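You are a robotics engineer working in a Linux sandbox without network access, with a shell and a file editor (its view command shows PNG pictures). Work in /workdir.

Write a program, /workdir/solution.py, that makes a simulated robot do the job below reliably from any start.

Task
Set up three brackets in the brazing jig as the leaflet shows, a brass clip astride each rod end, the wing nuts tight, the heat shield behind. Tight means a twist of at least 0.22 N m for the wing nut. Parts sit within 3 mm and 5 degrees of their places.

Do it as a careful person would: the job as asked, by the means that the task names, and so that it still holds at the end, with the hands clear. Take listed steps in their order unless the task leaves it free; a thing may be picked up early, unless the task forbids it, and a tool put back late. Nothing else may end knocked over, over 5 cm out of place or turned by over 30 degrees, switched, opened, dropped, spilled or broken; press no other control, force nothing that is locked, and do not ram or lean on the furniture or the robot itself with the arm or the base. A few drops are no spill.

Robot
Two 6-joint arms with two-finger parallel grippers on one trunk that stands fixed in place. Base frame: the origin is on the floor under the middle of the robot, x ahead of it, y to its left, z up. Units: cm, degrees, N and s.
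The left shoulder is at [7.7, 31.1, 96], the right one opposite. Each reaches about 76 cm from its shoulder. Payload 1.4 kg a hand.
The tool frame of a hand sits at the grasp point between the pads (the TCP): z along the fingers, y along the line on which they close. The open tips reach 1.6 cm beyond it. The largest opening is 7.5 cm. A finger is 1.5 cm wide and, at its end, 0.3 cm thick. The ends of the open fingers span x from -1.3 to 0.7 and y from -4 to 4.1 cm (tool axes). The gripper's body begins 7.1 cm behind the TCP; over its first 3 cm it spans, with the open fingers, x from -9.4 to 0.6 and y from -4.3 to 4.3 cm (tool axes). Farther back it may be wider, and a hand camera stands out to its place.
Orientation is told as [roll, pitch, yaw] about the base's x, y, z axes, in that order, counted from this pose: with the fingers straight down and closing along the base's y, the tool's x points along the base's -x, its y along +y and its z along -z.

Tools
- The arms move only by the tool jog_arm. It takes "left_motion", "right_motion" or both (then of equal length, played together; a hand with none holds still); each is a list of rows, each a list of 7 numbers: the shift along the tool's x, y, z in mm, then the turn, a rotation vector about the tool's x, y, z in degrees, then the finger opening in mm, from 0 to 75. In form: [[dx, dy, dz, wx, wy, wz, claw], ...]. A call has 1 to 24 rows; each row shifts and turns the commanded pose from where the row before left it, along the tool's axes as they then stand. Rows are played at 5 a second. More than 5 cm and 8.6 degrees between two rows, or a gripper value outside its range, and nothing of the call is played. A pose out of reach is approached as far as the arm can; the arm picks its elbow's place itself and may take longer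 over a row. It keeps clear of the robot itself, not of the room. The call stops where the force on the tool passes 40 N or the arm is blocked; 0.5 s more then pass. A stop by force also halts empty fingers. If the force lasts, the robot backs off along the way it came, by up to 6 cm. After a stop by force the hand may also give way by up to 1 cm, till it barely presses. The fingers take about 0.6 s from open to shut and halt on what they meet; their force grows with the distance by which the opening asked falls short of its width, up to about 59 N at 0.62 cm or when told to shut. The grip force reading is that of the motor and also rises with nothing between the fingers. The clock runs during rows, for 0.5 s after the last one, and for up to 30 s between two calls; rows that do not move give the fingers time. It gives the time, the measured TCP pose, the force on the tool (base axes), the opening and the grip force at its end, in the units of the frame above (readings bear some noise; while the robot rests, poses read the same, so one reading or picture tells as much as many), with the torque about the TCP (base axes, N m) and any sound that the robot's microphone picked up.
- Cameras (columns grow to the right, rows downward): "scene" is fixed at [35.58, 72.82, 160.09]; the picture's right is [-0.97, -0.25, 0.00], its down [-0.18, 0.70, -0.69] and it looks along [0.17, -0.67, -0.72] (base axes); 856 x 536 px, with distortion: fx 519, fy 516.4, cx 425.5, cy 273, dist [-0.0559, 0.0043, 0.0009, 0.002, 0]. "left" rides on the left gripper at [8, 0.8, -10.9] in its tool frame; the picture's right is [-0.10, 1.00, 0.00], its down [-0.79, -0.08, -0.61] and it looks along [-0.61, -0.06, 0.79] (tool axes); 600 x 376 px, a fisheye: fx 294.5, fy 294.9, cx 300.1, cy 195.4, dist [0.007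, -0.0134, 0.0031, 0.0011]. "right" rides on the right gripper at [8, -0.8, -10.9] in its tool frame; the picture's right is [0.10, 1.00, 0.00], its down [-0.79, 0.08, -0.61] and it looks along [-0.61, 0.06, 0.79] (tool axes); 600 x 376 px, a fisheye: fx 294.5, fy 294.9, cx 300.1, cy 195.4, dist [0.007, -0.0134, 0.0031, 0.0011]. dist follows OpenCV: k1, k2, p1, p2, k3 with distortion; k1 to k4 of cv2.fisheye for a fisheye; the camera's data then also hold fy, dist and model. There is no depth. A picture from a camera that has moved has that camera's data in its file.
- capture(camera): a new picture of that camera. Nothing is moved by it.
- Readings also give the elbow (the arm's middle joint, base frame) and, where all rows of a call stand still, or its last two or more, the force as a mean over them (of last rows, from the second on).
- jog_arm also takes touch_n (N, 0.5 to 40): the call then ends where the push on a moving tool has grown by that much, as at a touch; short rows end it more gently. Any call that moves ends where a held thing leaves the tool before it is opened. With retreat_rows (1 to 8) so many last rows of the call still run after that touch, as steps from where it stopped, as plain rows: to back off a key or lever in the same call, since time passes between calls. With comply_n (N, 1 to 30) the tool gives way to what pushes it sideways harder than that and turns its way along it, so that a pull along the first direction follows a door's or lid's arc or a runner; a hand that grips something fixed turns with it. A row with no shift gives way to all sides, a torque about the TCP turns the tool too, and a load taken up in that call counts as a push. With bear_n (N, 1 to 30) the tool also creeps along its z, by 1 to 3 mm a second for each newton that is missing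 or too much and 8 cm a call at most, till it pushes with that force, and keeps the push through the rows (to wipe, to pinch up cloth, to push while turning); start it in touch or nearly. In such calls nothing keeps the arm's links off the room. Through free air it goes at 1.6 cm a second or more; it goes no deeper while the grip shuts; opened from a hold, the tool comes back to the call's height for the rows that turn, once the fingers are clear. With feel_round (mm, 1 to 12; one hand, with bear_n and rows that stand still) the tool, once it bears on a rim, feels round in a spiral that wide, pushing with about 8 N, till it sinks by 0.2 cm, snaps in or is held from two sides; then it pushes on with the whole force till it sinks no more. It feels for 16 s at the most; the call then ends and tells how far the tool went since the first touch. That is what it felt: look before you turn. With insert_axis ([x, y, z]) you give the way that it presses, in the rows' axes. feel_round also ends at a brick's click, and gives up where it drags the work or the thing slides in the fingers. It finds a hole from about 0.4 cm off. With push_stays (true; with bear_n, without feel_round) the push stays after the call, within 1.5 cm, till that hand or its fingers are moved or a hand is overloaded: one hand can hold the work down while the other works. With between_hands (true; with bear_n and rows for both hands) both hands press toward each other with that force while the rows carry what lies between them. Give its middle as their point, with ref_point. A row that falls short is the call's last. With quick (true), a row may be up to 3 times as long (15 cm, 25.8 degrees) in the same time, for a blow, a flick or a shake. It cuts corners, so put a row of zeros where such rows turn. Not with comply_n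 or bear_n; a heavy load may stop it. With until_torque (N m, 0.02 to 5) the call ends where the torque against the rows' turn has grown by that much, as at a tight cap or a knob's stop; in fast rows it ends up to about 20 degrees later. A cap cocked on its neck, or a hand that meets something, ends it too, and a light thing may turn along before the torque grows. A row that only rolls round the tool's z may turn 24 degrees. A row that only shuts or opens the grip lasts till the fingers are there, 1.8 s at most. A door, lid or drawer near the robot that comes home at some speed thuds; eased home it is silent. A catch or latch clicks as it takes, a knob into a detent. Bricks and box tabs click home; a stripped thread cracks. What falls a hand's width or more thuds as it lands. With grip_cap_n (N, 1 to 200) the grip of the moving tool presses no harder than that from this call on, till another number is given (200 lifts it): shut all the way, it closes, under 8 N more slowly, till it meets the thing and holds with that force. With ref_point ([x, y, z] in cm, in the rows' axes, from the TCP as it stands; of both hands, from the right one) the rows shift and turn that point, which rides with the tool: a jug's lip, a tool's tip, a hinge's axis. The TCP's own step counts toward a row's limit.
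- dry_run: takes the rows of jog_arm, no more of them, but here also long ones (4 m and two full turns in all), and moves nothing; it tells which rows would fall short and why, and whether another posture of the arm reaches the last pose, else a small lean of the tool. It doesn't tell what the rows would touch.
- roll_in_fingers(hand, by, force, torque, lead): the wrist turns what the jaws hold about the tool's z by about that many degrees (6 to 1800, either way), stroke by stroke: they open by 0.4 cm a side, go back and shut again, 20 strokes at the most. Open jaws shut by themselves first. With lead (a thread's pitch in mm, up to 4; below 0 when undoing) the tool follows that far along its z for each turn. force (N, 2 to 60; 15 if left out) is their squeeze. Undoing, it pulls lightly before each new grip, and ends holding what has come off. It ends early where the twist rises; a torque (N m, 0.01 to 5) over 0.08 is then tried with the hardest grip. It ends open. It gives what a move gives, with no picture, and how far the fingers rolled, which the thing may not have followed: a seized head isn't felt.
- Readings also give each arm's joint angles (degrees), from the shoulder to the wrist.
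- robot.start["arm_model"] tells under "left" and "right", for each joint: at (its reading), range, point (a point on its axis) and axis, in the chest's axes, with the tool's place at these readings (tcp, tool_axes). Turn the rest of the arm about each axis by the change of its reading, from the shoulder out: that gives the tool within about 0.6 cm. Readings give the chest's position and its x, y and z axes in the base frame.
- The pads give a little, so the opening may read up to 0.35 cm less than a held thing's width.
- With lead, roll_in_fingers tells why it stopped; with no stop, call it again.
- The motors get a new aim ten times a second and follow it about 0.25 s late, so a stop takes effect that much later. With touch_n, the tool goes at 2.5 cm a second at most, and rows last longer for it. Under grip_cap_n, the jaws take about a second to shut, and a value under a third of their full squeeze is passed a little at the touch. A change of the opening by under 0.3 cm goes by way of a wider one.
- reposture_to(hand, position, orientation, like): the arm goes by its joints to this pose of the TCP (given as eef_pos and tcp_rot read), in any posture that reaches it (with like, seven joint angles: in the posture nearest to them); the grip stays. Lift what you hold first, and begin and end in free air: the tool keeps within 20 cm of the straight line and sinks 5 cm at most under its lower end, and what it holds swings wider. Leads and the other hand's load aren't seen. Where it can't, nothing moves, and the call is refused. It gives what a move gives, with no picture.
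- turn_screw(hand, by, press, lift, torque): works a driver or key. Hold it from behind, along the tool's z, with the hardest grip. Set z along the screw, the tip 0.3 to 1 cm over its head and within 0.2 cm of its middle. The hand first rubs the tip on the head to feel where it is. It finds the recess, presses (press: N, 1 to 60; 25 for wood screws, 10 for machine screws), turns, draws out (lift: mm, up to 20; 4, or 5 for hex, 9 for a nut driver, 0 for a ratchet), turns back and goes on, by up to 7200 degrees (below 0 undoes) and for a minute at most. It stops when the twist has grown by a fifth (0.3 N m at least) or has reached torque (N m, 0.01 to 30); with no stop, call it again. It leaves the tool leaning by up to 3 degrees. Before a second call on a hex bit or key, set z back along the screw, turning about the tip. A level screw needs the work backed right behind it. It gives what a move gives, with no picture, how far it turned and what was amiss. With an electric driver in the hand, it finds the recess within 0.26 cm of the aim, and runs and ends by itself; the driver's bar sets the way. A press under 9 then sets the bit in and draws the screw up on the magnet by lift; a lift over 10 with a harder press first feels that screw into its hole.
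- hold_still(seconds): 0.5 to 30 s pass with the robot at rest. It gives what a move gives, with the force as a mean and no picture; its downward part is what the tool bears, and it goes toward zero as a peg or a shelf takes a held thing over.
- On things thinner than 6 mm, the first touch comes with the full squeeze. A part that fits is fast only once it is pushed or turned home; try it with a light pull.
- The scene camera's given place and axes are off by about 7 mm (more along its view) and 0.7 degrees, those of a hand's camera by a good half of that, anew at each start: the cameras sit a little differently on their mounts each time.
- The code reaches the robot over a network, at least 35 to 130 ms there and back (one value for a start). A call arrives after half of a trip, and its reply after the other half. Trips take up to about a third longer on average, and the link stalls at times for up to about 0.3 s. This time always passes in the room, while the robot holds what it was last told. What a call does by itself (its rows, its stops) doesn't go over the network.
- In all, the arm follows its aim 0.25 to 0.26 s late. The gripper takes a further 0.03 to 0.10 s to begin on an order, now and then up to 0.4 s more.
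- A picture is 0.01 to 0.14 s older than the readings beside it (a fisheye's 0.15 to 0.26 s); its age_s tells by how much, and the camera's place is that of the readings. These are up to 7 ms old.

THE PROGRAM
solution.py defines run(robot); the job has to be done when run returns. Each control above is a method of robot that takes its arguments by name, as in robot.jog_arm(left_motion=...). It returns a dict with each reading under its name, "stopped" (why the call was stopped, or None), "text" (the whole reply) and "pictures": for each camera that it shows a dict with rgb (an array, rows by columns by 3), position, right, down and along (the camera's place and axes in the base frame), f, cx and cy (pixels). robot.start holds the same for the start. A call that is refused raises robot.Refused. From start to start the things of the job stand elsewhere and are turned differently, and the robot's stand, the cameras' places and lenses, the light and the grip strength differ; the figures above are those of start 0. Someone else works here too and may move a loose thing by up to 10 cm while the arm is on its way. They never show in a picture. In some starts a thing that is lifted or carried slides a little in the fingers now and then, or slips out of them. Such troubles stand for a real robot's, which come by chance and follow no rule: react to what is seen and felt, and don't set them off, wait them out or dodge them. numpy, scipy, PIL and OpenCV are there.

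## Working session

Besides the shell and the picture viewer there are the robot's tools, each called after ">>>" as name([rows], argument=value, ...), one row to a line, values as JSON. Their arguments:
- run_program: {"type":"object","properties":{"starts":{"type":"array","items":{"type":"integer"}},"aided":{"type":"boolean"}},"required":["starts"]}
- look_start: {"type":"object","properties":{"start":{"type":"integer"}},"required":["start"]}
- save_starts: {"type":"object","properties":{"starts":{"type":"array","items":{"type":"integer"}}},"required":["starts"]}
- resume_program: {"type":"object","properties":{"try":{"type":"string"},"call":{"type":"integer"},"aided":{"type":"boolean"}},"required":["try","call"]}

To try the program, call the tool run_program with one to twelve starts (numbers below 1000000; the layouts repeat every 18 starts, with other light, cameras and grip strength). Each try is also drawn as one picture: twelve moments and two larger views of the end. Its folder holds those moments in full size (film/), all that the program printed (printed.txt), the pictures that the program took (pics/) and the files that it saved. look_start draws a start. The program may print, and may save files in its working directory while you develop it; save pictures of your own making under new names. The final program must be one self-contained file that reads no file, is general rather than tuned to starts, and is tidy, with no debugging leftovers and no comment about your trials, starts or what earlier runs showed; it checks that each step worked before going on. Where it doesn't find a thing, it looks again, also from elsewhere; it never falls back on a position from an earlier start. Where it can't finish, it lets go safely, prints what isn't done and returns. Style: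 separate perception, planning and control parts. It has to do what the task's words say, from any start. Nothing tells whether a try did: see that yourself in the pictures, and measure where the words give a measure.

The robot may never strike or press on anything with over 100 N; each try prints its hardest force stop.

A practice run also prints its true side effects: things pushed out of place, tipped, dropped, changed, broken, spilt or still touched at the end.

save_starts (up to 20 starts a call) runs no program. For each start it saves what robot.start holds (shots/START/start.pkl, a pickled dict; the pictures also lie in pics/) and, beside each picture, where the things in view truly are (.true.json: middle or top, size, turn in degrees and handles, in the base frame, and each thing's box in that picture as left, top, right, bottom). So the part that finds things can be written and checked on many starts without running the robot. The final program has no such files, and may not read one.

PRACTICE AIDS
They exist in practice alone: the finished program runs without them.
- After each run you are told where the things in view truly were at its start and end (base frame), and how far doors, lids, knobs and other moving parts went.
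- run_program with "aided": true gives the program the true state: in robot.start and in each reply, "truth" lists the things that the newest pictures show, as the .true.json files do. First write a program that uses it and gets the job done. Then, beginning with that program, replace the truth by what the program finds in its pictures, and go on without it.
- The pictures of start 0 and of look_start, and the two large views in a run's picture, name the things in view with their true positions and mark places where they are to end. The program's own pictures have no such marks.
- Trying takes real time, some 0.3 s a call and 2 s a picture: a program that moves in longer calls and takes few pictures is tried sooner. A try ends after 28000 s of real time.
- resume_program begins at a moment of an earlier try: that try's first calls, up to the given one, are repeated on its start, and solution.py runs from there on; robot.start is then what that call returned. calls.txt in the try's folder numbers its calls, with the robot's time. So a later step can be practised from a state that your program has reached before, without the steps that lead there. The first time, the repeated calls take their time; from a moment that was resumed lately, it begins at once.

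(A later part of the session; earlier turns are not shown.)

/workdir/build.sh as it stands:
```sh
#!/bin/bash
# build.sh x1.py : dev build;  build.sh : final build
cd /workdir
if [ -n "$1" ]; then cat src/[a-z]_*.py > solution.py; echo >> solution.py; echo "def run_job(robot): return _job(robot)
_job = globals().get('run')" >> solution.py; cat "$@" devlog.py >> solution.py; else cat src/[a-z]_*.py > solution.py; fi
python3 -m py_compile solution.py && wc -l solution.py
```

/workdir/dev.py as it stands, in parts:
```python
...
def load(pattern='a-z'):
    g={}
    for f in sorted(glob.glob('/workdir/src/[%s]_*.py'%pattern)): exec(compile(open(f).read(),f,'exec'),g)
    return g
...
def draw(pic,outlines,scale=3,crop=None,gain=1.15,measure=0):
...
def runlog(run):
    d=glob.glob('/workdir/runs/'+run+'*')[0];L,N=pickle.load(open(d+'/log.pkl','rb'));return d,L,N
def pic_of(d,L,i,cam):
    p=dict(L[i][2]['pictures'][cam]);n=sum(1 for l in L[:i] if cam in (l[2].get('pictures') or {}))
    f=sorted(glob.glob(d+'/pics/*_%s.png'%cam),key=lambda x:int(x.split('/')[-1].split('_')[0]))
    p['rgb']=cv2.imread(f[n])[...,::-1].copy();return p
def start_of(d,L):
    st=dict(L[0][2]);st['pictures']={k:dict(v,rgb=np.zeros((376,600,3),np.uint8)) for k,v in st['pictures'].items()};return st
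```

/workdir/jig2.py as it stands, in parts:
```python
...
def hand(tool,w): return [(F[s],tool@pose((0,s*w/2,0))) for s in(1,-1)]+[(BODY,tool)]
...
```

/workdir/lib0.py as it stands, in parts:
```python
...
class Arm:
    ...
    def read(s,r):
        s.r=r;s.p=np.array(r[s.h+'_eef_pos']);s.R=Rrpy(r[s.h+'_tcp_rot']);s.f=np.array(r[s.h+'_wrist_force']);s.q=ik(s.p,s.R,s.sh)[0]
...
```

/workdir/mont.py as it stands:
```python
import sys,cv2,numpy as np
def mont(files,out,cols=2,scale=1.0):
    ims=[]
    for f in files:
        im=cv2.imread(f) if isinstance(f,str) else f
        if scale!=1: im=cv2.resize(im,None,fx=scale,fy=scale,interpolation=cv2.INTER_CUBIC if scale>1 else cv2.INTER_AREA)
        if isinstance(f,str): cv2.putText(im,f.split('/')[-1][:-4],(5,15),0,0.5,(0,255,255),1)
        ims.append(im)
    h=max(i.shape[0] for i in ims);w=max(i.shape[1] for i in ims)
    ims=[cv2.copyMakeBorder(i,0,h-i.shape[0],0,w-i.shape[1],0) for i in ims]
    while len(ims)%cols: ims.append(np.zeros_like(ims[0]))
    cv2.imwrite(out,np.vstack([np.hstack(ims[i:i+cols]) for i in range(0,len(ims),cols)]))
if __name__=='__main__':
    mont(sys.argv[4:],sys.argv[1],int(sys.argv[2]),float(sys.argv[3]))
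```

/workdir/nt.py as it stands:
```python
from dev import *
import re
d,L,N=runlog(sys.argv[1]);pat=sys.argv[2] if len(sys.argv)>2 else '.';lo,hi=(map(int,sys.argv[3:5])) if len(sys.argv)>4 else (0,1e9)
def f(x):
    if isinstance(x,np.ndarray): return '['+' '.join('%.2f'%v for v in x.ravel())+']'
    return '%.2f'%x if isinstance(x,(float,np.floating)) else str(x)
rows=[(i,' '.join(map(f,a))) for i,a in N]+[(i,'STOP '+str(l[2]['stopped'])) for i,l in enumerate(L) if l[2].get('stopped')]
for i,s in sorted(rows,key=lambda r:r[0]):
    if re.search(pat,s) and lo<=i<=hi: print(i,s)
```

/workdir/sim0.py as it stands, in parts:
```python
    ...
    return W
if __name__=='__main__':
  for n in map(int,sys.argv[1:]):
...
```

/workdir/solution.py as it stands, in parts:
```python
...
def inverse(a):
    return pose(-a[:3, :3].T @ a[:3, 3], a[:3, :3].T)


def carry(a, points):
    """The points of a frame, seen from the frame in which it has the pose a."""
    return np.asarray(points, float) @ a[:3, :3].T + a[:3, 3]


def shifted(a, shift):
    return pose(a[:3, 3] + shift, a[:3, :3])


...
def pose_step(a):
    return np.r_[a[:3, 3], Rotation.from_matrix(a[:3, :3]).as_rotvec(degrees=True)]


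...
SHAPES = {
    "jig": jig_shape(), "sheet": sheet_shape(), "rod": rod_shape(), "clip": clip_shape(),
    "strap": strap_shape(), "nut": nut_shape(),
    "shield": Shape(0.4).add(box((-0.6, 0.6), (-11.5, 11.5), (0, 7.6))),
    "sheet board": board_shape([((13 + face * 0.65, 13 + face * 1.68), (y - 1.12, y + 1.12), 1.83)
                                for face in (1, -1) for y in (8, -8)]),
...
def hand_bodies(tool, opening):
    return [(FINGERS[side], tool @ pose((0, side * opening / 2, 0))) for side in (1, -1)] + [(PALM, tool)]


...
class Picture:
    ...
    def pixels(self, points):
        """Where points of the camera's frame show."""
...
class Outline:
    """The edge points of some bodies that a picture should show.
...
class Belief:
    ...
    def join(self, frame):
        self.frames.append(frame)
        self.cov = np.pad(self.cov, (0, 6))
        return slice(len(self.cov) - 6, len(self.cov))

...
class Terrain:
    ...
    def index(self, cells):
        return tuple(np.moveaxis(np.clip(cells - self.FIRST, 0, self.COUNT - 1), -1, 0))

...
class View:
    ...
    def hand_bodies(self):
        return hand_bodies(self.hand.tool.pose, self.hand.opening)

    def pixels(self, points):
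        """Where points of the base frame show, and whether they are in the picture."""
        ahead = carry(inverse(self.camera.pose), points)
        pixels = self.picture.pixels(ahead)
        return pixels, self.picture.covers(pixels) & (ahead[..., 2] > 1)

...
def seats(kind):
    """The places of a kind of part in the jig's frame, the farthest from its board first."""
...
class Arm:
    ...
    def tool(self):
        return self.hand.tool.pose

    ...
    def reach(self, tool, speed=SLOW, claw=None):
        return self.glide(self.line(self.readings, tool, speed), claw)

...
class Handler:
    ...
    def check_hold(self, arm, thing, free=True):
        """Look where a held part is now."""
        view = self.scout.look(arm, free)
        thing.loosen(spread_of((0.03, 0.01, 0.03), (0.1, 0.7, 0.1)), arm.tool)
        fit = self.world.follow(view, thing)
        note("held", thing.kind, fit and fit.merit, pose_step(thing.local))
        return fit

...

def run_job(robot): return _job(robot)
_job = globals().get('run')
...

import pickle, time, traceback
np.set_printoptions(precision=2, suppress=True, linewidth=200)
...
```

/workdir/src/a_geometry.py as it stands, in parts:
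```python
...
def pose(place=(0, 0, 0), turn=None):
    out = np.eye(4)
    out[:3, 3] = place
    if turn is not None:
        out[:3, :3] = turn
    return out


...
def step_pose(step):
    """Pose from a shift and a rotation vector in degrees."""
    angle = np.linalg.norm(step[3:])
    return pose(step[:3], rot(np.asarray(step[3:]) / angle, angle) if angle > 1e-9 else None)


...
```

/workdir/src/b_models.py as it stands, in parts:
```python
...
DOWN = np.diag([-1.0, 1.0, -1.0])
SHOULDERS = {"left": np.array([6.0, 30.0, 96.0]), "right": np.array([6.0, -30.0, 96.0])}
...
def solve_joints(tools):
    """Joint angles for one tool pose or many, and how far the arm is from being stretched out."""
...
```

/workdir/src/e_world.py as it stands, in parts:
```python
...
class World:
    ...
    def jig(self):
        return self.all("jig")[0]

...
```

```bash
cd /workdir && python3 nt.py 010_start8 . 0 135 | cut -c1-130
```

```text
31 found jig [51.64 -4.80 79.46] -0.03 []
31 found sheet board [49.08 29.34 75.41] 0.26 []
31 found shield [62.15 29.38 78.71] 0.20 []
31 found sheet [53.64 34.52 75.88] 0.90 [0.94 0.89]
31 found pedestal [53.70 34.53 75.35] 0.92 []
31 found clip [45.71 20.33 75.27] 3.60 [0.82 0.69]
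31 found clip [53.19 25.15 75.31] 16.37 [0.66 0.65]
31 found clip [53.19 20.40 75.30] 14.68 [0.65]
31 found sheet [37.57 34.43 75.92] 2.21 [0.95]
31 found pedestal [37.57 34.44 75.38] 2.21 []
31 found sheet [45.56 34.49 75.92] -3.01 [0.94]
31 found pedestal [45.56 34.50 75.37] -3.00 []
31 found clip [38.12 25.09 75.30] 0.19 [0.85]
31 found clip [38.16 20.24 75.30] -5.54 [0.80]
31 found clip [45.62 25.15 75.30] 14.06 [0.68]
31 found rod board [50.35 -37.86 74.99] -4.05 []
31 found rod [57.06 -46.59 76.16] -3.92 [0.66]
31 found rod [58.25 -38.46 76.17] -5.78 [0.58]
31 found strap [46.23 -47.73 75.61] 32.43 [0.94]
31 found nut [37.85 -36.93 75.92] 105.00 [0.84]
31 found nut [38.39 -29.43 75.92] 85.13 [0.80]
31 leg sheet 0 left 8.41 [37.57 34.43 75.92] 45.05 4.82
41 grip sheet 4.82 4.73 29.20 [-0.00 -0.14 0.15 0.31 -0.33 -0.74]
44 held sheet 0.69 [0.17 0.01 1.14 -100.52 -100.59 42.12]
48 held sheet 0.78 [0.11 0.01 1.22 -100.54 -100.49 42.24]
51 held sheet 0.74 [0.08 0.02 1.28 -100.55 -100.38 42.32]
51 miss [0.17 0.08 -0.97] [-0.17 -0.08 0.97 -0.15 0.32 -0.26]
54 held sheet 0.78 [0.05 0.02 1.32 -100.60 -100.27 42.37]
54 miss [0.02 0.06 -1.04] [-0.02 -0.06 1.04 -0.55 0.10 -0.27]
57 held sheet 0.78 [0.05 0.02 1.35 -99.99 -99.53 43.21]
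57 down [0.28 -0.46 0.98 -0.37 -0.47 -0.09]
61 left 0.36 [0.45 -0.22 0.17 0.79 -0.74 0.56]
61 leg sheet 0 right 6.75 [45.79 -16.75 82.25] 1.10 4.82
67 trouble a sheet is not where it was seen
73 leg sheet 0 left 8.51 [45.40 34.38 75.92] 45.28 4.82
83 grip sheet 4.82 4.73 29.30 [0.04 0.17 -0.03 -0.03 -0.27 -0.16]
86 held sheet 0.71 [0.09 0.01 1.23 -100.45 -100.32 42.25]
90 held sheet 0.42 [0.10 0.01 1.23 -100.44 -100.30 42.27]
93 held sheet 0.39 [0.10 0.01 1.23 -100.44 -100.29 42.27]
93 miss [-0.24 0.09 -1.49] [0.24 -0.10 1.49 -0.46 -0.60 -0.17]
96 held sheet 0.39 [0.10 0.01 1.23 -100.44 -100.29 42.27]
96 miss [-0.28 0.32 -1.49] [0.29 -0.32 1.49 -1.37 -1.03 -0.39]
99 held sheet 0.39 [0.10 0.01 1.23 -100.44 -100.28 42.27]
99 miss [-0.31 0.31 -1.50] [0.31 -0.31 1.49 -1.50 -1.15 -0.35]
103 held sheet 0.42 [0.10 0.01 1.23 -100.44 -100.28 42.28]
103 down [0.27 -0.46 1.37 -2.18 -0.18 -0.09]
107 left 0.31 [0.26 0.00 0.26 -0.44 -0.29 0.36]
107 leg sheet 0 right 6.42 [45.50 -16.53 82.34] 19.54 4.82
113 trouble a sheet is not where it was seen
116 leg rod 0 right 6.74 [56.89 -46.75 76.16] 25.07 5.44
124 grip rod 5.44 5.33 29.00 [0.03 -0.07 0.10 -0.05 0.00 -0.22]
127 held rod 0.84 [-1.78 -0.01 2.15 -0.18 -155.01 -0.04]
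131 held rod 0.72 [-1.79 -0.01 2.15 -0.14 -155.08 -0.09]
134 held rod 0.74 [-1.80 -0.01 2.15 -0.16 -155.12 -0.12]
134 miss [-0.09 0.12 -1.71] [0.09 -0.12 1.71 -0.03 -0.17 0.18]
```

View /workdir/runs/010_start8/film.png

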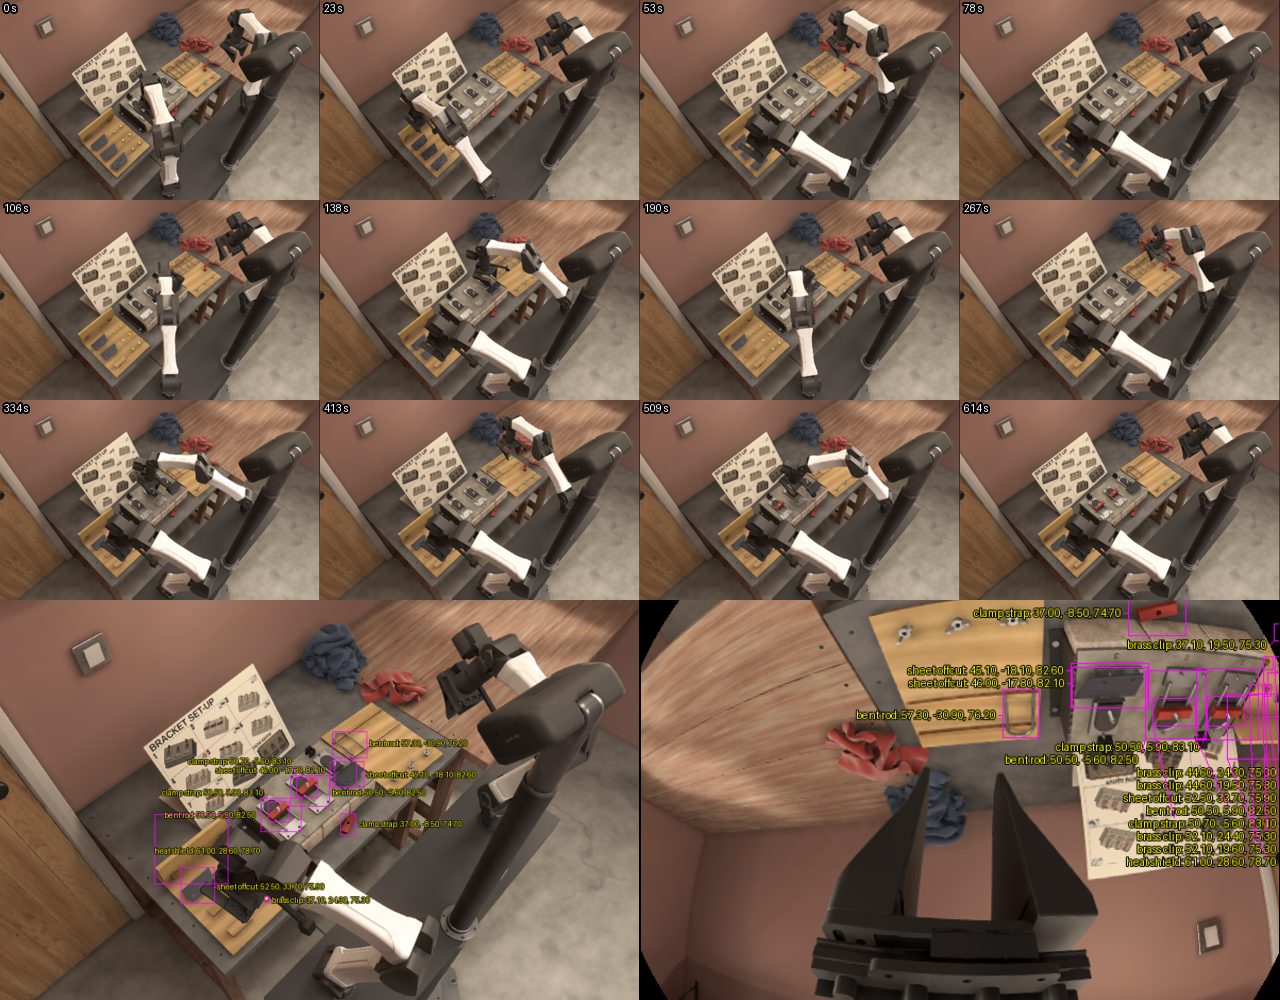

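```bash
cd /workdir && cat > rp.py <<'EOF'
"""rp.py RUN calls(a,b,c) [scale] [crop kind]: replay the run's own solution.py on its log and draw the belief at those captures"""
from dev import *
class Done(BaseException): pass
class Replay:
    class Refused(Exception): pass
    def __init__(s,run,upto):
        s.d,s.L,s.N=runlog(run);s.i=0;s.start=start_of(s.d,s.L);s.upto=upto;s.hook=None
    def __getattr__(s,n):
        def f(**k):
            if s.hook: s.hook(s.i)
            s.i+=1
            if s.i>s.upto or s.i>=len(s.L): raise Done
            name,k0,r=s.L[s.i]
            if name!=n: print('diverged at',s.i,name,n);raise Done
            if r.get('pictures'): r=dict(r,pictures={c:pic_of(s.d,s.L,s.i,c) for c in r['pictures']})
            return r
        return f
def show(v,W,kind=None,size=500,span=None):
    o=[Outline(v.picture,v.camera.pose,[t.body for t in W.things if t.kind!='pedestal']+v.hand_bodies()[:2],v.hand_bodies()[2:])]
    px=v.pixels(carry(v.hand.tool.pose,(0,0,1.6)))[0]+(0,-20);r=span or 130
    return draw(v.picture,o,size/2/r,(px[0]-r,px[1]-r*.75,px[0]+r,px[1]+r*.75),1.25)
def replay(run,calls,own=True,size=600,span=130,cb=None):
    R=Replay(run,max(calls));g={};src=open(R.d+'/solution.py').read()
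    if not own: src=''.join(open(f).read() for f in sorted(glob.glob('/workdir/src/[a-z]_*.py')))+src[src.index('def run_job'):]
    exec(compile(src,'sol','exec'),g);globals().update({k:v for k,v in g.items() if k[:2]!='__'});g['note']=lambda *a:None
    S={};V=g['View'].__init__;Wi=g['World'].__init__
    def vi(s,*a): V(s,*a);S['v']=s
    def wi(s,*a): Wi(s,*a);S['W']=s
    g['View'].__init__=vi;g['World'].__init__=wi;ims=[]
    def hook(i):
        if i in calls:
            im=show(S['v'],S['W'],size=size,span=span);cv2.putText(im,str(i),(5,20),0,.7,(0,255,255),2);ims.append(im)
            if cb: cb(i,S['W'],S['v'],g)
    R.hook=hook
    try: g['main'](R)
    except Done: pass
    return ims,S,g
if __name__=='__main__':
    calls=[int(x) for x in sys.argv[2].split(',')]
    ims,S,g=replay(sys.argv[1],calls,span=int(sys.argv[3]) if len(sys.argv)>3 else 130)
    mont(ims,'v/a.png',2 if len(ims) in(2,4) else 3)
EOF
time python3 rp.py 010_start8 44,48,54,57,61,67 150
```

```text
real	0m26.866s
user	0m32.647s
sys	0m0.348s
```

View /workdir/v/a.png

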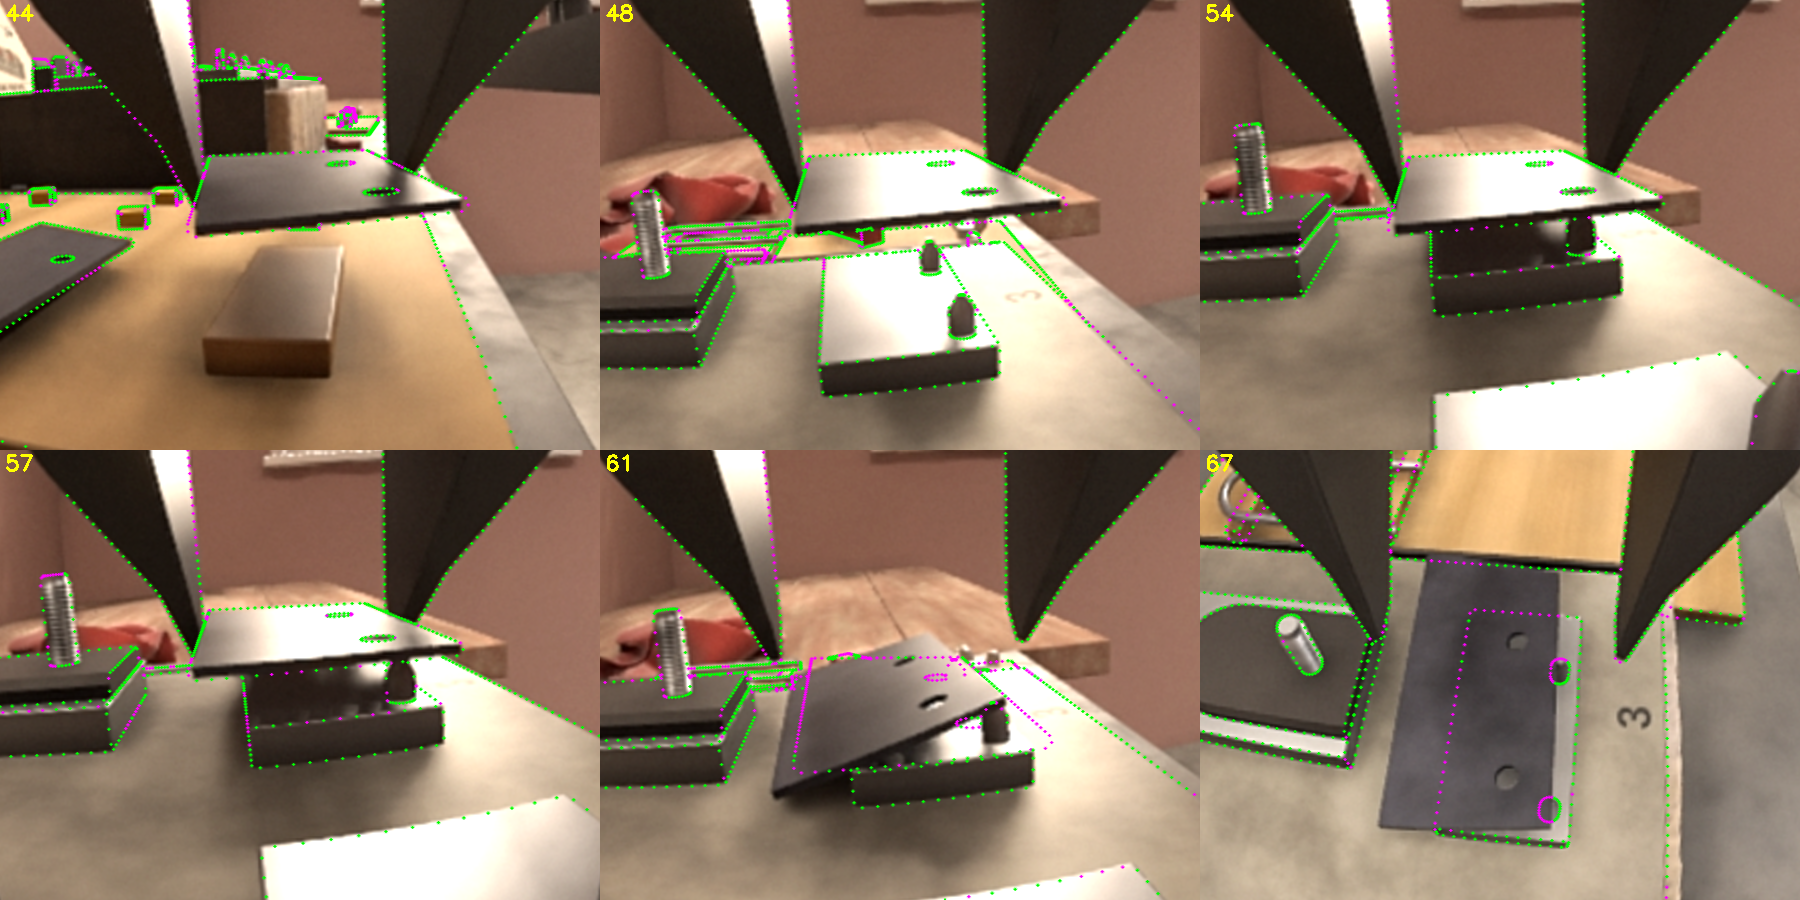

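```bash
cd /workdir && python3 nt.py 010_start0 'leg|miss|down|left|trou|grip|STOP' 0 400 | cut -c1-110 | sed 's/miss \[[^]]*\]/miss/' | head -90; cat > t7.py <<'EOF'
from rp import *
out=[]
def cb(i,W,v,g):
    for p in ((-7.38,-11.5+3.4,1.4),):
        c=v.pixels(g['carry'](W.jig.pose,p))[0];r=28
        o=g['Outline'](v.picture,v.camera.pose,[t.body for t in W.things if t.kind!='pedestal'])
        out.append(draw(v.picture,[o],8,(c[0]-r,c[1]-r,c[0]+r,c[1]+r),1.3))
replay('010_start8',[48,51,54,57],cb=cb);mont(out,'v/a.png',4)
EOF
python3 t7.py
```

```text
31 leg sheet 0 left 15.89 [49.61 35.59 75.89] 44.95 4.82
41 grip sheet 4.82 4.74 28.80 [-0.03 -0.05 0.07 0.17 0.03 -0.01]
50 miss [-0.02 -0.10 1.26 0.02 -0.17 -0.28]
53 miss [0.03 -0.09 1.26 -0.01 -0.17 -0.31]
56 miss [-0.04 -0.01 1.06 -0.14 0.13 -0.38]
59 down [0.09 -0.16 1.05 -1.26 0.66 0.44]
63 left 0.32 [0.33 0.03 0.49 -0.28 0.01 0.91]
63 leg sheet 0 right 6.79 [55.71 -5.75 82.56] 49.72 4.82
68 trouble a sheet is not where it was seen
71 leg sheet 0 left 17.85 [57.58 35.21 75.92] 45.42 4.82
81 grip sheet 4.82 4.74 28.70 [0.18 0.01 0.16 0.07 -0.14 0.27]
90 miss [0.03 -0.12 1.15 -0.18 -0.32 -0.56]
93 miss [0.06 -0.12 1.16 -0.23 -0.32 -0.62]
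96 miss [0.18 -0.10 1.34 -0.30 -0.34 -0.62]
100 down [0.06 -0.05 1.08 -1.19 0.74 0.77]
104 left 0.28 [0.39 -0.04 0.71 -0.69 -0.04 0.95]
104 leg sheet 0 right 6.78 [55.75 -5.80 82.79] 49.30 4.82
109 trouble a sheet is not where it was seen
112 leg sheet 0 left 23.57 [65.61 34.84 75.86] 55.11 4.82
122 grip sheet 4.82 4.42 0.30 [-0.07 0.22 -0.01 -0.30 -0.27 0.54]
124 trouble the fingers missed a sheet
124 leg rod 0 right 8.34 [70.08 -37.43 76.17] 54.99 5.44
134 grip rod 5.44 5.34 28.60 [-0.05 0.05 0.02 -0.28 -0.05 -0.07]
143 miss [-0.61 -0.45 0.70 -0.82 1.35 0.08]
146 miss [-0.01 -0.12 1.40 0.68 -1.44 -0.42]
149 miss [-0.34 -0.26 1.00 0.31 -0.87 -0.25]
153 down [1.14 1.09 0.58 1.72 -2.90 -0.09]
157 left 0.61 [1.02 1.08 0.40 0.86 -3.50 0.63]
157 leg rod 0 left 9.38 [62.49 6.92 82.89] 53.52 5.44
163 trouble a rod lies otherwise than it seemed
163 leg rod 0 left 7.26 [62.36 5.83 82.53] 44.34 5.44
166 trouble a rod is not where it was seen
183 leg rod 0 right 8.47 [70.34 -45.65 76.19] 55.37 5.44
191 grip rod 5.44 5.34 29.20 [0.04 -0.09 0.02 0.40 -0.03 0.17]
201 miss [-0.28 -0.34 1.34 0.49 0.42 0.03]
204 miss [-0.03 -0.20 1.14 0.70 -0.16 -0.17]
207 miss [0.01 -0.10 1.18 0.93 -0.26 -0.17]
211 down [0.40 0.09 0.89 0.11 -3.26 -0.06]
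215 left 0.51 [0.27 0.17 0.66 0.59 -2.73 0.50]
215 leg rod 0 left 6.82 [61.83 6.05 83.16] 32.77 5.44
226 grip rod 5.44 5.38 34.60 [0.06 -0.15 0.14 0.00 0.19 -0.14]
235 miss [-0.04 0.08 1.09 -0.11 0.03 0.32]
238 miss [0.03 0.12 1.36 -0.23 -0.56 0.82]
241 miss [0.05 0.14 1.49 -0.36 -1.04 1.04]
245 down [0.45 -0.19 0.82 -0.05 -1.81 -1.02]
249 left 0.55 [0.54 -0.07 0.29 1.89 -3.14 -1.28]
249 leg clip 0 left 13.47 [49.70 26.04 75.31] 40.03 1.00
252 trouble a clip lies otherwise than it seemed
252 leg clip 0 left 13.47 [49.63 26.25 75.30] 40.23 1.00
255 trouble a clip lies otherwise than it seemed
255 leg clip 0 left 13.47 [49.45 26.34 75.31] 39.96 1.00
263 grip clip 1.00 0.96 30.10 [0.10 -0.00 0.05 0.03 -0.09 -0.43]
272 miss [-0.12 0.29 0.12 0.28 0.49 0.35]
275 miss [0.32 -0.13 1.01 -0.40 -0.80 0.36]
278 miss [-0.31 0.12 0.80 0.14 -0.22 0.25]
282 down [0.01 -0.24 0.24 -0.00 -0.27 -0.86]
286 left 0.73 [-0.08 -0.24 0.06 0.06 -0.21 -0.73]
286 leg clip 0 right 6.76 [59.87 -0.06 81.70] 45.21 1.00
297 grip clip 1.00 0.93 37.30 [-0.17 0.23 0.22 -0.31 -0.93 0.51]
306 miss [0.03 0.04 0.72 0.10 0.16 0.10]
309 down [0.06 -0.04 -0.00 -0.19 0.10 0.11]
313 left 0.74 [0.02 -0.13 -0.14 0.02 -0.14 0.18]
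313 leg clip 1 left 13.47 [56.89 21.16 75.31] 39.99 1.00
323 grip clip 1.00 0.96 37.10 [-0.11 -0.06 -0.01 0.12 -0.33 -0.34]
332 miss [-0.01 0.05 0.68 -0.06 0.27 0.08]
335 down [0.16 0.05 -0.03 0.24 -0.03 -0.32]
339 left 0.70 [0.16 0.06 0.02 0.18 -0.06 0.10]
339 leg clip 1 right 6.76 [60.19 0.22 81.66] 45.06 1.00
350 grip clip 1.00 0.93 36.30 [0.06 0.07 0.07 0.04 -0.33 0.27]
359 miss [0.08 0.07 1.02 0.19 -0.20 0.13]
362 miss [0.03 0.03 0.80 0.08 -0.14 0.08]
365 down [-0.04 -0.02 -0.12 -0.07 0.11 0.07]
369 left 0.75 [-0.05 -0.03 -0.17 -0.02 -0.01 0.18]
369 leg clip 2 left 6.83 [57.14 25.95 75.30] 49.90 1.00
379 grip clip 1.00 0.96 35.90 [-0.12 -0.08 0.13 0.33 -0.03 -0.33]
388 miss [-0.01 0.06 0.91 -0.34 -0.17 0.26]
391 down [0.37 -0.08 0.41 -0.02 -1.32 -0.33]
395 left 0.65 [0.41 -0.07 0.48 -0.12 -1.31 -0.36]
395 leg clip 2 right 6.52 [57.06 -8.22 83.10] 26.33 1.00Traceback (most recent call last):
  File "/workdir/t7.py", line 8, in <module>
    replay('010_start8',[48,51,54,57],cb=cb);mont(out,'v/a.png',4)
    ~~~~~~^^^^^^^^^^^^^^^^^^^^^^^^^^^^^^^^^^
  File "/workdir/rp.py", line 25, in replay
    exec(compile(src,'sol','exec'),g);globals().update({k:v for k,v in g.items() if k[:2]!='__'});g['note']=lambda *a:None
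    ~~~~^^^^^^^^^^^^^^^^^^^^^^^^^^^^^
  File "sol", line 9, in <module>
    from ._optimize import *
    from scipy.linalg import cholesky, issymmetric, LinAlgError
    from ._cythonized_array_utils import *
  File "scipy/linalg/_cythonized_array_utils.pyx", line 11, in init scipy.linalg._cythonized_array_utils
    from scipy._lib._array_api import (Array, array_namespace, is_lazy_array,
                                       is_numpy, is_marray, xp_result_device,
                                       xp_size, xp_result_type)
    from scipy._lib.array_api_compat import (
    ...<11 lines>...
    )
    from numpy import *  # noqa: F403  # pyright: ignore[reportWildcardImportFromLibrary]
    ^^^^^^^^^^^^^^^^^^^
  File "<frozen importlib._bootstrap>", line 1418, in _handle_fromlist
  File "<frozen importlib._bootstrap>", line 1420, in _handle_fromlist
    import numpy.f2py as f2py
    from . import diagnose, f2py2e
    from . import (
    ...<8 lines>...
    )
    from .crackfortran import markoutercomma
    from pathlib import Path
    from ._local import *
    import ntpath
  File "<frozen importlib._bootstrap>", line 1360, in _find_and_load
  File "<frozen importlib._bootstrap>", line 1331, in _find_and_load_unlocked
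  File "<frozen importlib._bootstrap>", line 935, in _load_unlocked
  File "<frozen importlib._bootstrap>", line 1176, in exec_module
  File "<frozen ntpath>", line 172, in <module>
  File "/workdir/nt.py", line 3, in <module>
    d,L,N=runlog(sys.argv[1]);pat=sys.argv[2] if len(sys.argv)>2 else '.';lo,hi=(map(int,sys.argv[3:5])) if len(sys.argv)>4 else (0,1e9)
                 ~~~~~~~~^^^
IndexError: list index out of range
```

View /workdir/v/a.png

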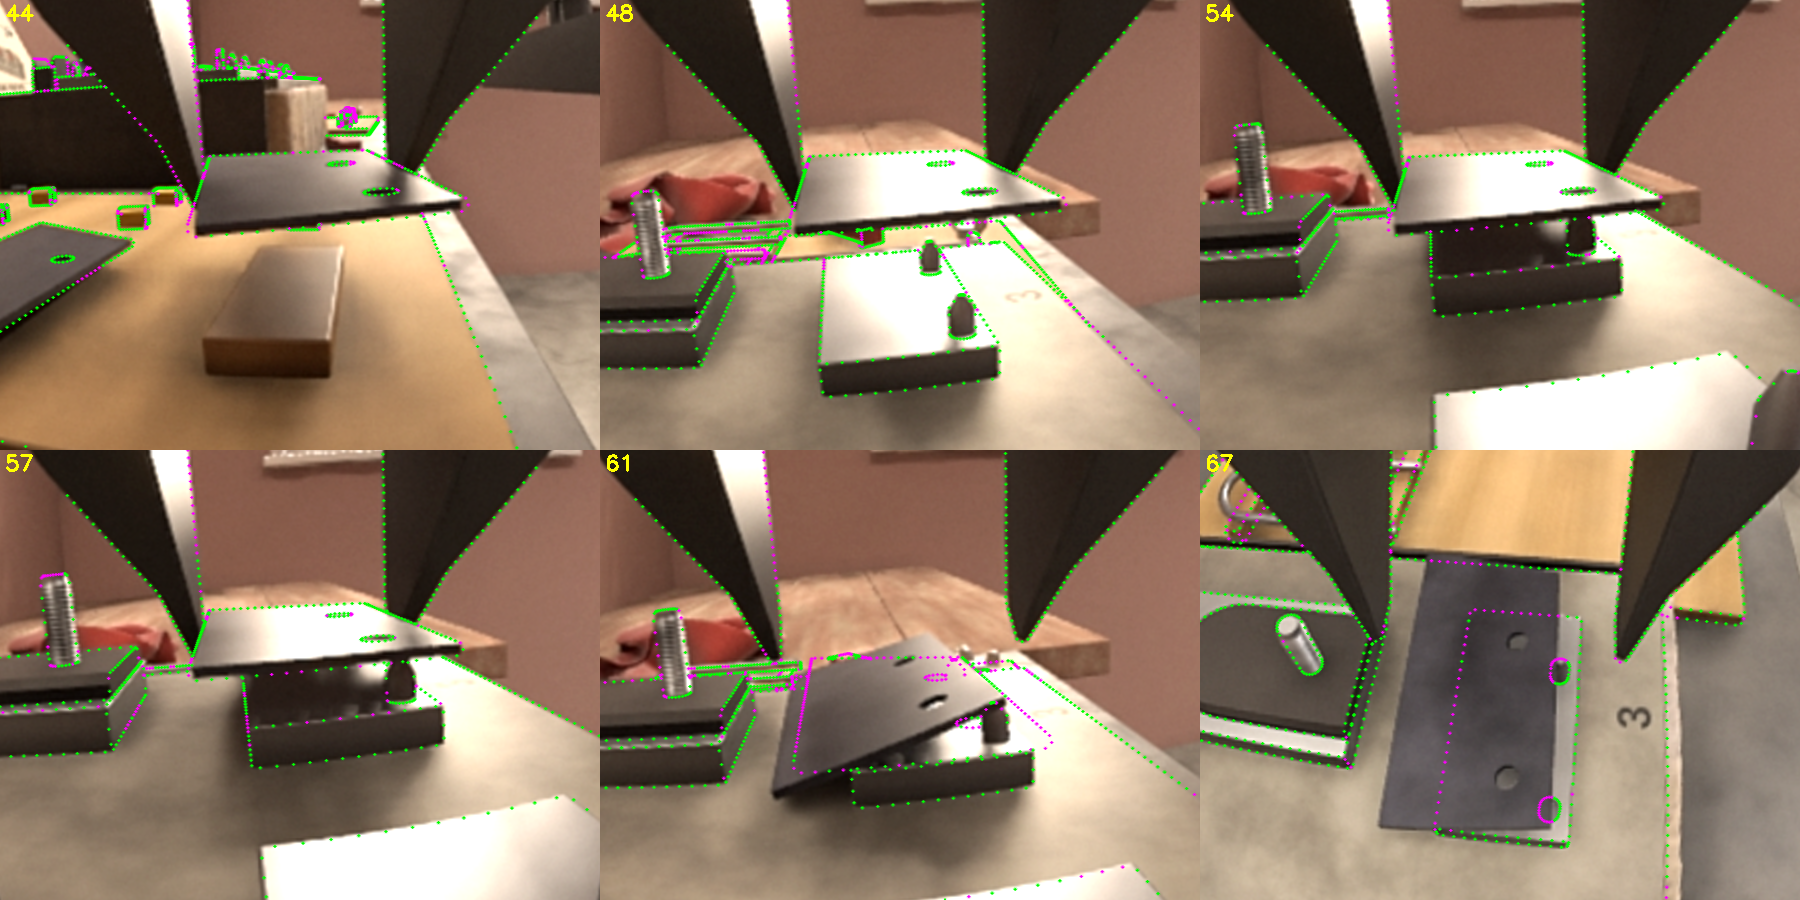

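```bash
cd /workdir && mv nt.py notes.py && rm -rf __pycache__/nt* && python3 t7.py 2>&1 | tail -3; cat > t8.py <<'EOF'
from dev import *
globals().update(load('a-d'))
def series(run):
    d,L,N=runlog(run);cmd={};out=[]
    for i,(n,k,r) in enumerate(L):
        if n=='reposture_to':
            cmd[k['hand']]=pose(np.array(k['position'])-SHOULDERS[k['hand']],Rotation.from_euler('xyz',k['orientation'],degrees=True).as_matrix()@DOWN);last=k['hand'];way=None
        if n=='jog_arm':
            s='left' if 'left_motion' in k else 'right';last=s;way=[cmd[s]]
            for row in k[s+'_motion']: cmd[s]=cmd[s]@step_pose(np.array(row[:6])/(10,10,10,1,1,1));way.append(cmd[s])
        if n in('hold_still','jog_arm'):
            s=last;T=pose(np.array(r[s+'_eef_pos'])-SHOULDERS[s],Rotation.from_euler('xyz',r[s+'_tcp_rot'],degrees=True).as_matrix()@DOWN)
            out.append((i,n,s,solve_joints(cmd[s])[0],solve_joints(T)[0],(T-cmd[s])[:3,3],r,None if way is None else solve_joints(np.array(way))[0]))
    return out
if __name__=='__main__':
  lo,hi=map(int,sys.argv[2:4])
  for i,n,s,a,q,e,r,w in series(sys.argv[1]):
    if lo<=i<=hi and n=='hold_still': print(i,s[0],'q',q.round(1),'aim-q',a-q,'dlast',w[-1]-w[max(0,len(w)-5)],'F',np.array(r[s+'_wrist_force']),'short' if 'short' in L[i-1][2]['text'] else '') if (L:=runlog(sys.argv[1])[1]) else 0
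EOF
python3 t8.py 010_start0 126 156; python3 t8.py 010_start0 43 62; python3 -c "
from dev import *
d,L,N=runlog('010_start0');print(L[141][2]['text'][:900])"
```

```text
128 r q [-7.4 61.7 69.4 -0.6  4.7 -4.4] aim-q [ 0.05  0.29  0.04 -0.62  0.57 -0.48] dlast [ 0.44  6.94 -0.87 -6.93  0.19 -0.18] F [-2.7  0.5  3.3] 
131 r q [-7.4 64.  69.1 -2.7  5.1 -4.3] aim-q [ 0.02  0.36 -0.3  -0.44  0.69  0.2 ] dlast [ 0.01  2.38 -0.59 -1.93  0.46  0.41] F [-9.6  1.1  2.9] 
136 r q [-7.4 62.5 68.2  0.9  5.4 -4.3] aim-q [-0.06 -0.45  0.06 -0.11  0.74 -0.02] dlast [-0.03 -3.37 -0.06  3.87  0.14 -0.07] F [-0.7 -0.3 -3.7] 
139 r q [ 39.1  69.   35.5  32.4 -31.5  25.2] aim-q [-0.03  0.14  0.34 -1.36 -0.64  0.42] dlast [ 3.19  0.32  4.27 -5.43 -2.54  2.01] F [-2.8 -1.1  0.8] 
142 r q [ 39.1  73.7  31.2  33.7 -31.9  25.3] aim-q [-0.03  0.36 -0.12 -0.83 -0.88  0.63] dlast [ 0.01  4.65 -4.62  1.12 -0.61  0.34] F [-1.2  0.2  2.3] 
145 r q [ 39.1  73.9  30.3  32.1 -32.2  25.7] aim-q [-0.08  1.18 -2.01  0.74 -0.53  0.24] dlast [-0.03  0.92 -2.42  0.    0.    0.  ] F [-9.2 -7.  -0.2] 
148 r q [ 39.2  75.4  27.8  33.7 -32.3  25.7] aim-q [-0.06 -0.07  0.11 -0.82 -0.47  0.19] dlast [ 0.1   0.26 -0.41 -0.   -0.    0.  ] F [ 4.8  3.2 -0.3] 
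152 r q [ 39.1  80.6  18.9  36.1 -31.5  26.1] aim-q [-0.16 -0.79  1.93  0.29  0.42 -0.24] dlast [-0.06  1.78 -2.21  1.51  0.27 -0.  ] F [4.5 2.6 0.1] 
156 r q [ 39.   77.9  19.3  38.4 -31.   26.2] aim-q [-0.12  2.14 -5.    3.    0.39  0.03] dlast [-0.02  1.07 -7.3   6.22  0.02 -0.02] F [ 4.7  4.3 -1.9] 
43 l q [ 23.5  57.2  68.   72.1 -43.1 108.2] aim-q [-0.14 -0.42 -0.22  0.56  0.2   0.17] dlast [-0.05 -2.86 -1.13  4.3   0.03  0.01] F [ 3.6  1.9 -3.7] 
46 l q [-25.   67.4  34.   57.9 -40.4  54.2] aim-q [-0.02  0.13  0.38 -1.21  0.26 -0.53] dlast [-3.15  2.31  2.94 -7.57  0.16 -3.52] F [-0.1  1.1  2.1] 
49 l q [-24.9  66.6  38.7  52.9 -41.   54.7] aim-q [-0.02 -0.07  0.12 -1.11 -0.96  0.47] dlast [ 0.11 -0.94  4.45 -4.91 -1.87  1.54] F [-3.4  1.  -0.6] 
52 l q [-24.8  66.6  38.8  52.8 -41.1  54.9] aim-q [ 0.04 -0.    0.09 -0.99 -0.86  0.34] dlast [0.15 0.04 0.09 0.   0.   0.  ] F [-1.5  0.2 -0.3] 
55 l q [-24.7  66.4  39.5  52.4 -41.3  55. ] aim-q [ 0.02  0.07 -0.4  -0.59 -0.66  0.23] dlast [ 0.09 -0.1   0.23  0.    0.    0.  ] F [ 0.1 -0.2 -2. ] 
58 l q [-24.6  66.   41.5  50.1 -42.2  53.6] aim-q [-0.16  0.38  0.53 -1.38  1.74 -0.13] dlast [-0.06 -0.14  2.56 -2.72  0.3  -0.39] F [-2.8  1.2  5.3] 
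62 l q [-24.7  66.1  37.1  54.4 -40.9  53.3] aim-q [-0.05 -0.42 -0.15  0.51  0.41 -0.62] dlast [ 0.03 -0.53 -4.94  5.7  -0.01 -0.4 ] F [ 1.3 -0.6 -3.2] 
clock: 311.8
left_eef_pos: [26.43, 35.43, 109.07]
left_tcp_rot: [-0.1, -30.0, 15.1]
left_wrist_force: [-0.1, -0.1, -0.7]
left_moment: [-0.03, -0.05, 0.02]
left_gripper_width: 7.49
left_grip_force: 0.0
left_joint angles: [-14.9, -25.0, 0.0, 99.9, 75.1, 90.0, 0.1]
left_elbow: [-2.79, 27.61, 119.9]
right_eef_pos: [60.51, 5.07, 83.41]
right_tcp_rot: [-6.9, -50.0, 4.7]
right_wrist_force: [0.4, -1.3, 2.5]
right_moment: [-0.08, 0.17, 0.11]
right_gripper_width: 5.34
right_grip_force: 28.6
right_joint angles: [39.1, 73.6, 0.0, 31.3, 33.8, 121.9, 25.3]
right_elbow: [27.19, -12.8, 103.51]
right joints allow a turn about the tool's z of: [90.0, -10.0]
chest position: [-0.01, -0.01, 96.01]
chest axes: [[1.0, 0.0, 0.0], [0.0, 1.0, 0.0], [0.0, 0.0, 1.0]]
```

View /workdir/v/a.png

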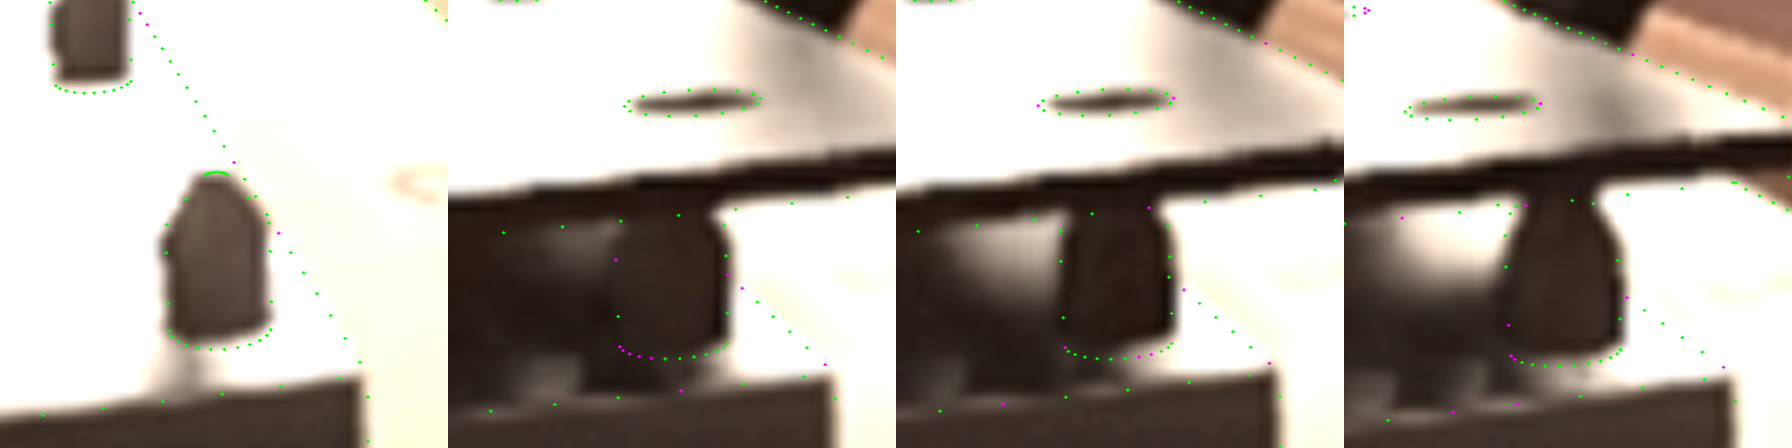

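```bash
cd /workdir && cat > devlog.py <<'EOF'


import pickle, time, traceback
np.set_printoptions(precision=2, suppress=True, linewidth=200)
class Logged:
    def __init__(s, robot):
        s._r, s.start, s.Refused = robot, robot.start, robot.Refused
        s.log = [('start', {}, s.thin(robot.start))]
    def thin(s, r):
        r = dict(r)
        if r.get('pictures'): r['pictures'] = {k: {a: b for a, b in v.items() if a != 'rgb'} for k, v in r['pictures'].items()}
        return r
    def __getattr__(s, n):
        def f(**k):
            if len(s.log) > globals().get('MAXCALLS', 1e9): raise SystemError('enough')
            r = getattr(s._r, n)(**k); s.log.append((n, k, s.thin(r))); return r
        return f
NOTES, STATES, BASE = [], {}, [0]
def note(*a):
    NOTES.append((len(ROBOT.log) - 1, a))
def _ids(robot):
    ids = {id(v): ('shape', k) for k, v in SHAPES.items()}; ids[id(robot)] = ('robot', 0)
    ids.update({id(v): ('class', k) for k, v in globals().items() if isinstance(v, type) and k[0].isupper() and k != 'Rotation'})
    return ids
def dumps(J):
    import io, copyreg
    f = io.BytesIO(); ids = _ids(J.arms['left'].robot)
    class P(pickle.Pickler):
        def persistent_id(s, o): return ids.get(id(o))
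    for a in J.arms.values(): a.reply = a.reply and {k: v for k, v in a.reply.items() if k != 'pictures'}
    P(f).dump(J); return f.getvalue()
def save(J):
    if 'ROBOT' in globals(): STATES[BASE[0] + len(ROBOT.log) - 1] = dumps(J); note('saved', BASE[0] + len(ROBOT.log) - 1)
def restore(robot, run, call):
    import io, glob
    class U(pickle.Unpickler):
        def persistent_load(s, p): return SHAPES[p[1]] if p[0] == 'shape' else robot if p[0] == 'robot' else globals()[p[1]]
    BASE[0] = call
    return U(io.BytesIO(pickle.load(open(glob.glob('/workdir/runs/' + run + '/states.pkl')[0], 'rb'))[call])).load()
def truth(name, near):
    T = [t for l in ROBOT.log[-1:] for t in l[2].get('truth', []) if name in t['name']]
    T = min(T, key=lambda t: np.linalg.norm(np.array(t['centre']) - near), default=None)
    return T and np.array([*T['centre'], T['yaw'], T['tilt']], float)
def run(robot):
    global ROBOT
    ROBOT = Logged(robot); t = time.time(); c = time.process_time()
    try: main(ROBOT)
    except SystemError: pass
    except Exception: traceback.print_exc(limit=-4)
    pickle.dump((ROBOT.log, NOTES), open('log.pkl', 'wb')); pickle.dump(STATES, open('states.pkl', 'wb'))
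    print('real %.0f cpu %.0f calls %d' % (time.time() - t, time.process_time() - c, len(ROBOT.log)))
EOF
cat > mkstate.py <<'EOF'
"mkstate.py RUN call,call : replay an old run and store its Job state after those calls"
from rp import *
import os
run=sys.argv[1];calls=[int(x) for x in sys.argv[2].split(',')];R=Replay(run,max(calls));g={};src=open(R.d+'/solution.py').read()
exec(src[:src.index('import pickle, time')]+open('devlog.py').read(),g);g['note']=lambda *a:None
S={};Ji=g['Job'].__init__
def ji(s,*a): S['J']=s;Ji(s,*a)
g['Job'].__init__=ji;f=R.d+'/states.pkl';out=pickle.load(open(f,'rb')) if os.path.exists(f) else {}
def hook(i):
    if i in calls: out[i]=g['dumps'](S['J'])
R.hook=hook
try: g['main'](R)
except Done: pass
pickle.dump(out,open(f,'wb'));print({k:len(v) for k,v in out.items()})
EOF
python3 mkstate.py 010_start8 31,48 2>&1 | tail -3
cat > x4.py <<'EOF'
def main(robot):
    J=restore(robot,'010_start8',48);W=J.world;arm=J.arms['left'];th=arm.held;H=J.handler;jig=W.jig;local=seats('sheet')[0]
    def tf(h,dx=0,dy=0): return shifted(jig.pose@local,(dx,dy,h))@inverse(th.local)
    def rep(tag,free=True):
        H.check_hold(arm,th,free);t=truth('sheet',th.centre)
        note(tag,pose_step(inverse(jig.pose@local)@th.pose),t[:3]-(50.6-6.19,-5.6-11.5-.07,82.07),t[3:],np.array(arm.reply['left_wrist_force']))
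    rep('start')
    for dy in (0.3,0,-.3):
        arm.reach(tf(2.5,0,dy));rep('high');arm.reach(tf(1.4,0,dy),arm.GENTLE);rep('low')
        for h in (.9,.4,-.1): arm.reach(shifted(arm.tool,(0,0,h-(th.pose[2,3]-(jig.pose@local)[2,3]))),arm.GENTLE);rep('push %.1f'%h,False)
EOF
./build.sh x4.py
```

```text
{31: 270880, 48: 270881}
1756 solution.py
```

>>> resume_program(try="010_start8", call=48, aided=true)

```text
start 8: the program ran to its end; ended at 150 s after 47 calls; force stops 0; side effects: offcut is still touched; picture: runs/011_start8/film.png
truly, at the start (base frame, cm): sheet offcut middle [36.5, 33.6, 75.9], turned -88.0 degrees; bent rod middle [57.3, -30.9, 76.2], turned -93.0 degrees; clamp strap middle [45.3, -48.4, 75.6], turned 123.0 degrees; brass clip middle [37.1, 24.3, 75.3], turned -90.0 degrees; brass clip middle [37.1, 19.5, 75.3], turned -97.0 degrees; sheet offcut middle [44.5, 33.6, 75.9], turned -93.0 degrees; bent rod middle [56.7, -39.1, 76.2], turned -96.0 degrees; clamp strap middle [36.8, -8.6, 74.7], turned -72.0 degrees; brass clip middle [44.6, 24.3, 75.3], turned -83.0 degrees; brass clip middle [44.6, 19.5, 75.3], turned -90.0 degrees; sheet offcut middle [52.5, 33.7, 75.9], turned -89.0 degrees; bent rod middle [56.2, -47.3, 76.2], turned -92.0 degrees; clamp strap middle [43.1, -55.8, 74.7], turned -158.0 degrees; brass clip middle [52.1, 24.4, 75.3], turned -76.0 degrees; brass clip middle [52.1, 19.6, 75.3], turned -83.0 degrees; heat shield middle [61.0, 28.6, 78.7], turned -90.0 degrees
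truly, at the end (base frame, cm): sheet offcut middle [44.6, -19.1, 83.1], turned -91.0 degrees; bent rod middle [57.3, -30.9, 76.2], turned -93.0 degrees; clamp strap middle [45.3, -48.4, 75.6], turned 123.0 degrees; brass clip middle [37.1, 24.3, 75.3], turned -90.0 degrees; brass clip middle [37.1, 19.5, 75.3], turned -97.0 degrees; sheet offcut middle [44.5, 33.6, 75.9], turned -93.0 degrees; bent rod middle [56.7, -39.1, 76.2], turned -96.0 degrees; clamp strap middle [36.8, -8.6, 74.7], turned -72.0 degrees; brass clip middle [44.6, 24.3, 75.3], turned -83.0 degrees; brass clip middle [44.6, 19.5, 75.3], turned -90.0 degrees; sheet offcut middle [52.5, 33.7, 75.9], turned -89.0 degrees; bent rod middle [56.2, -47.3, 76.2], turned -92.0 degrees; clamp strap middle [43.1, -55.8, 74.7], turned -158.0 degrees; brass clip middle [52.1, 24.4, 75.3], turned -76.0 degrees; brass clip middle [52.1, 19.6, 75.3], turned -83.0 degrees; heat shield middle [61.0, 28.6, 78.7], turned -90.0 degrees
real 77 cpu 4 calls 48
```

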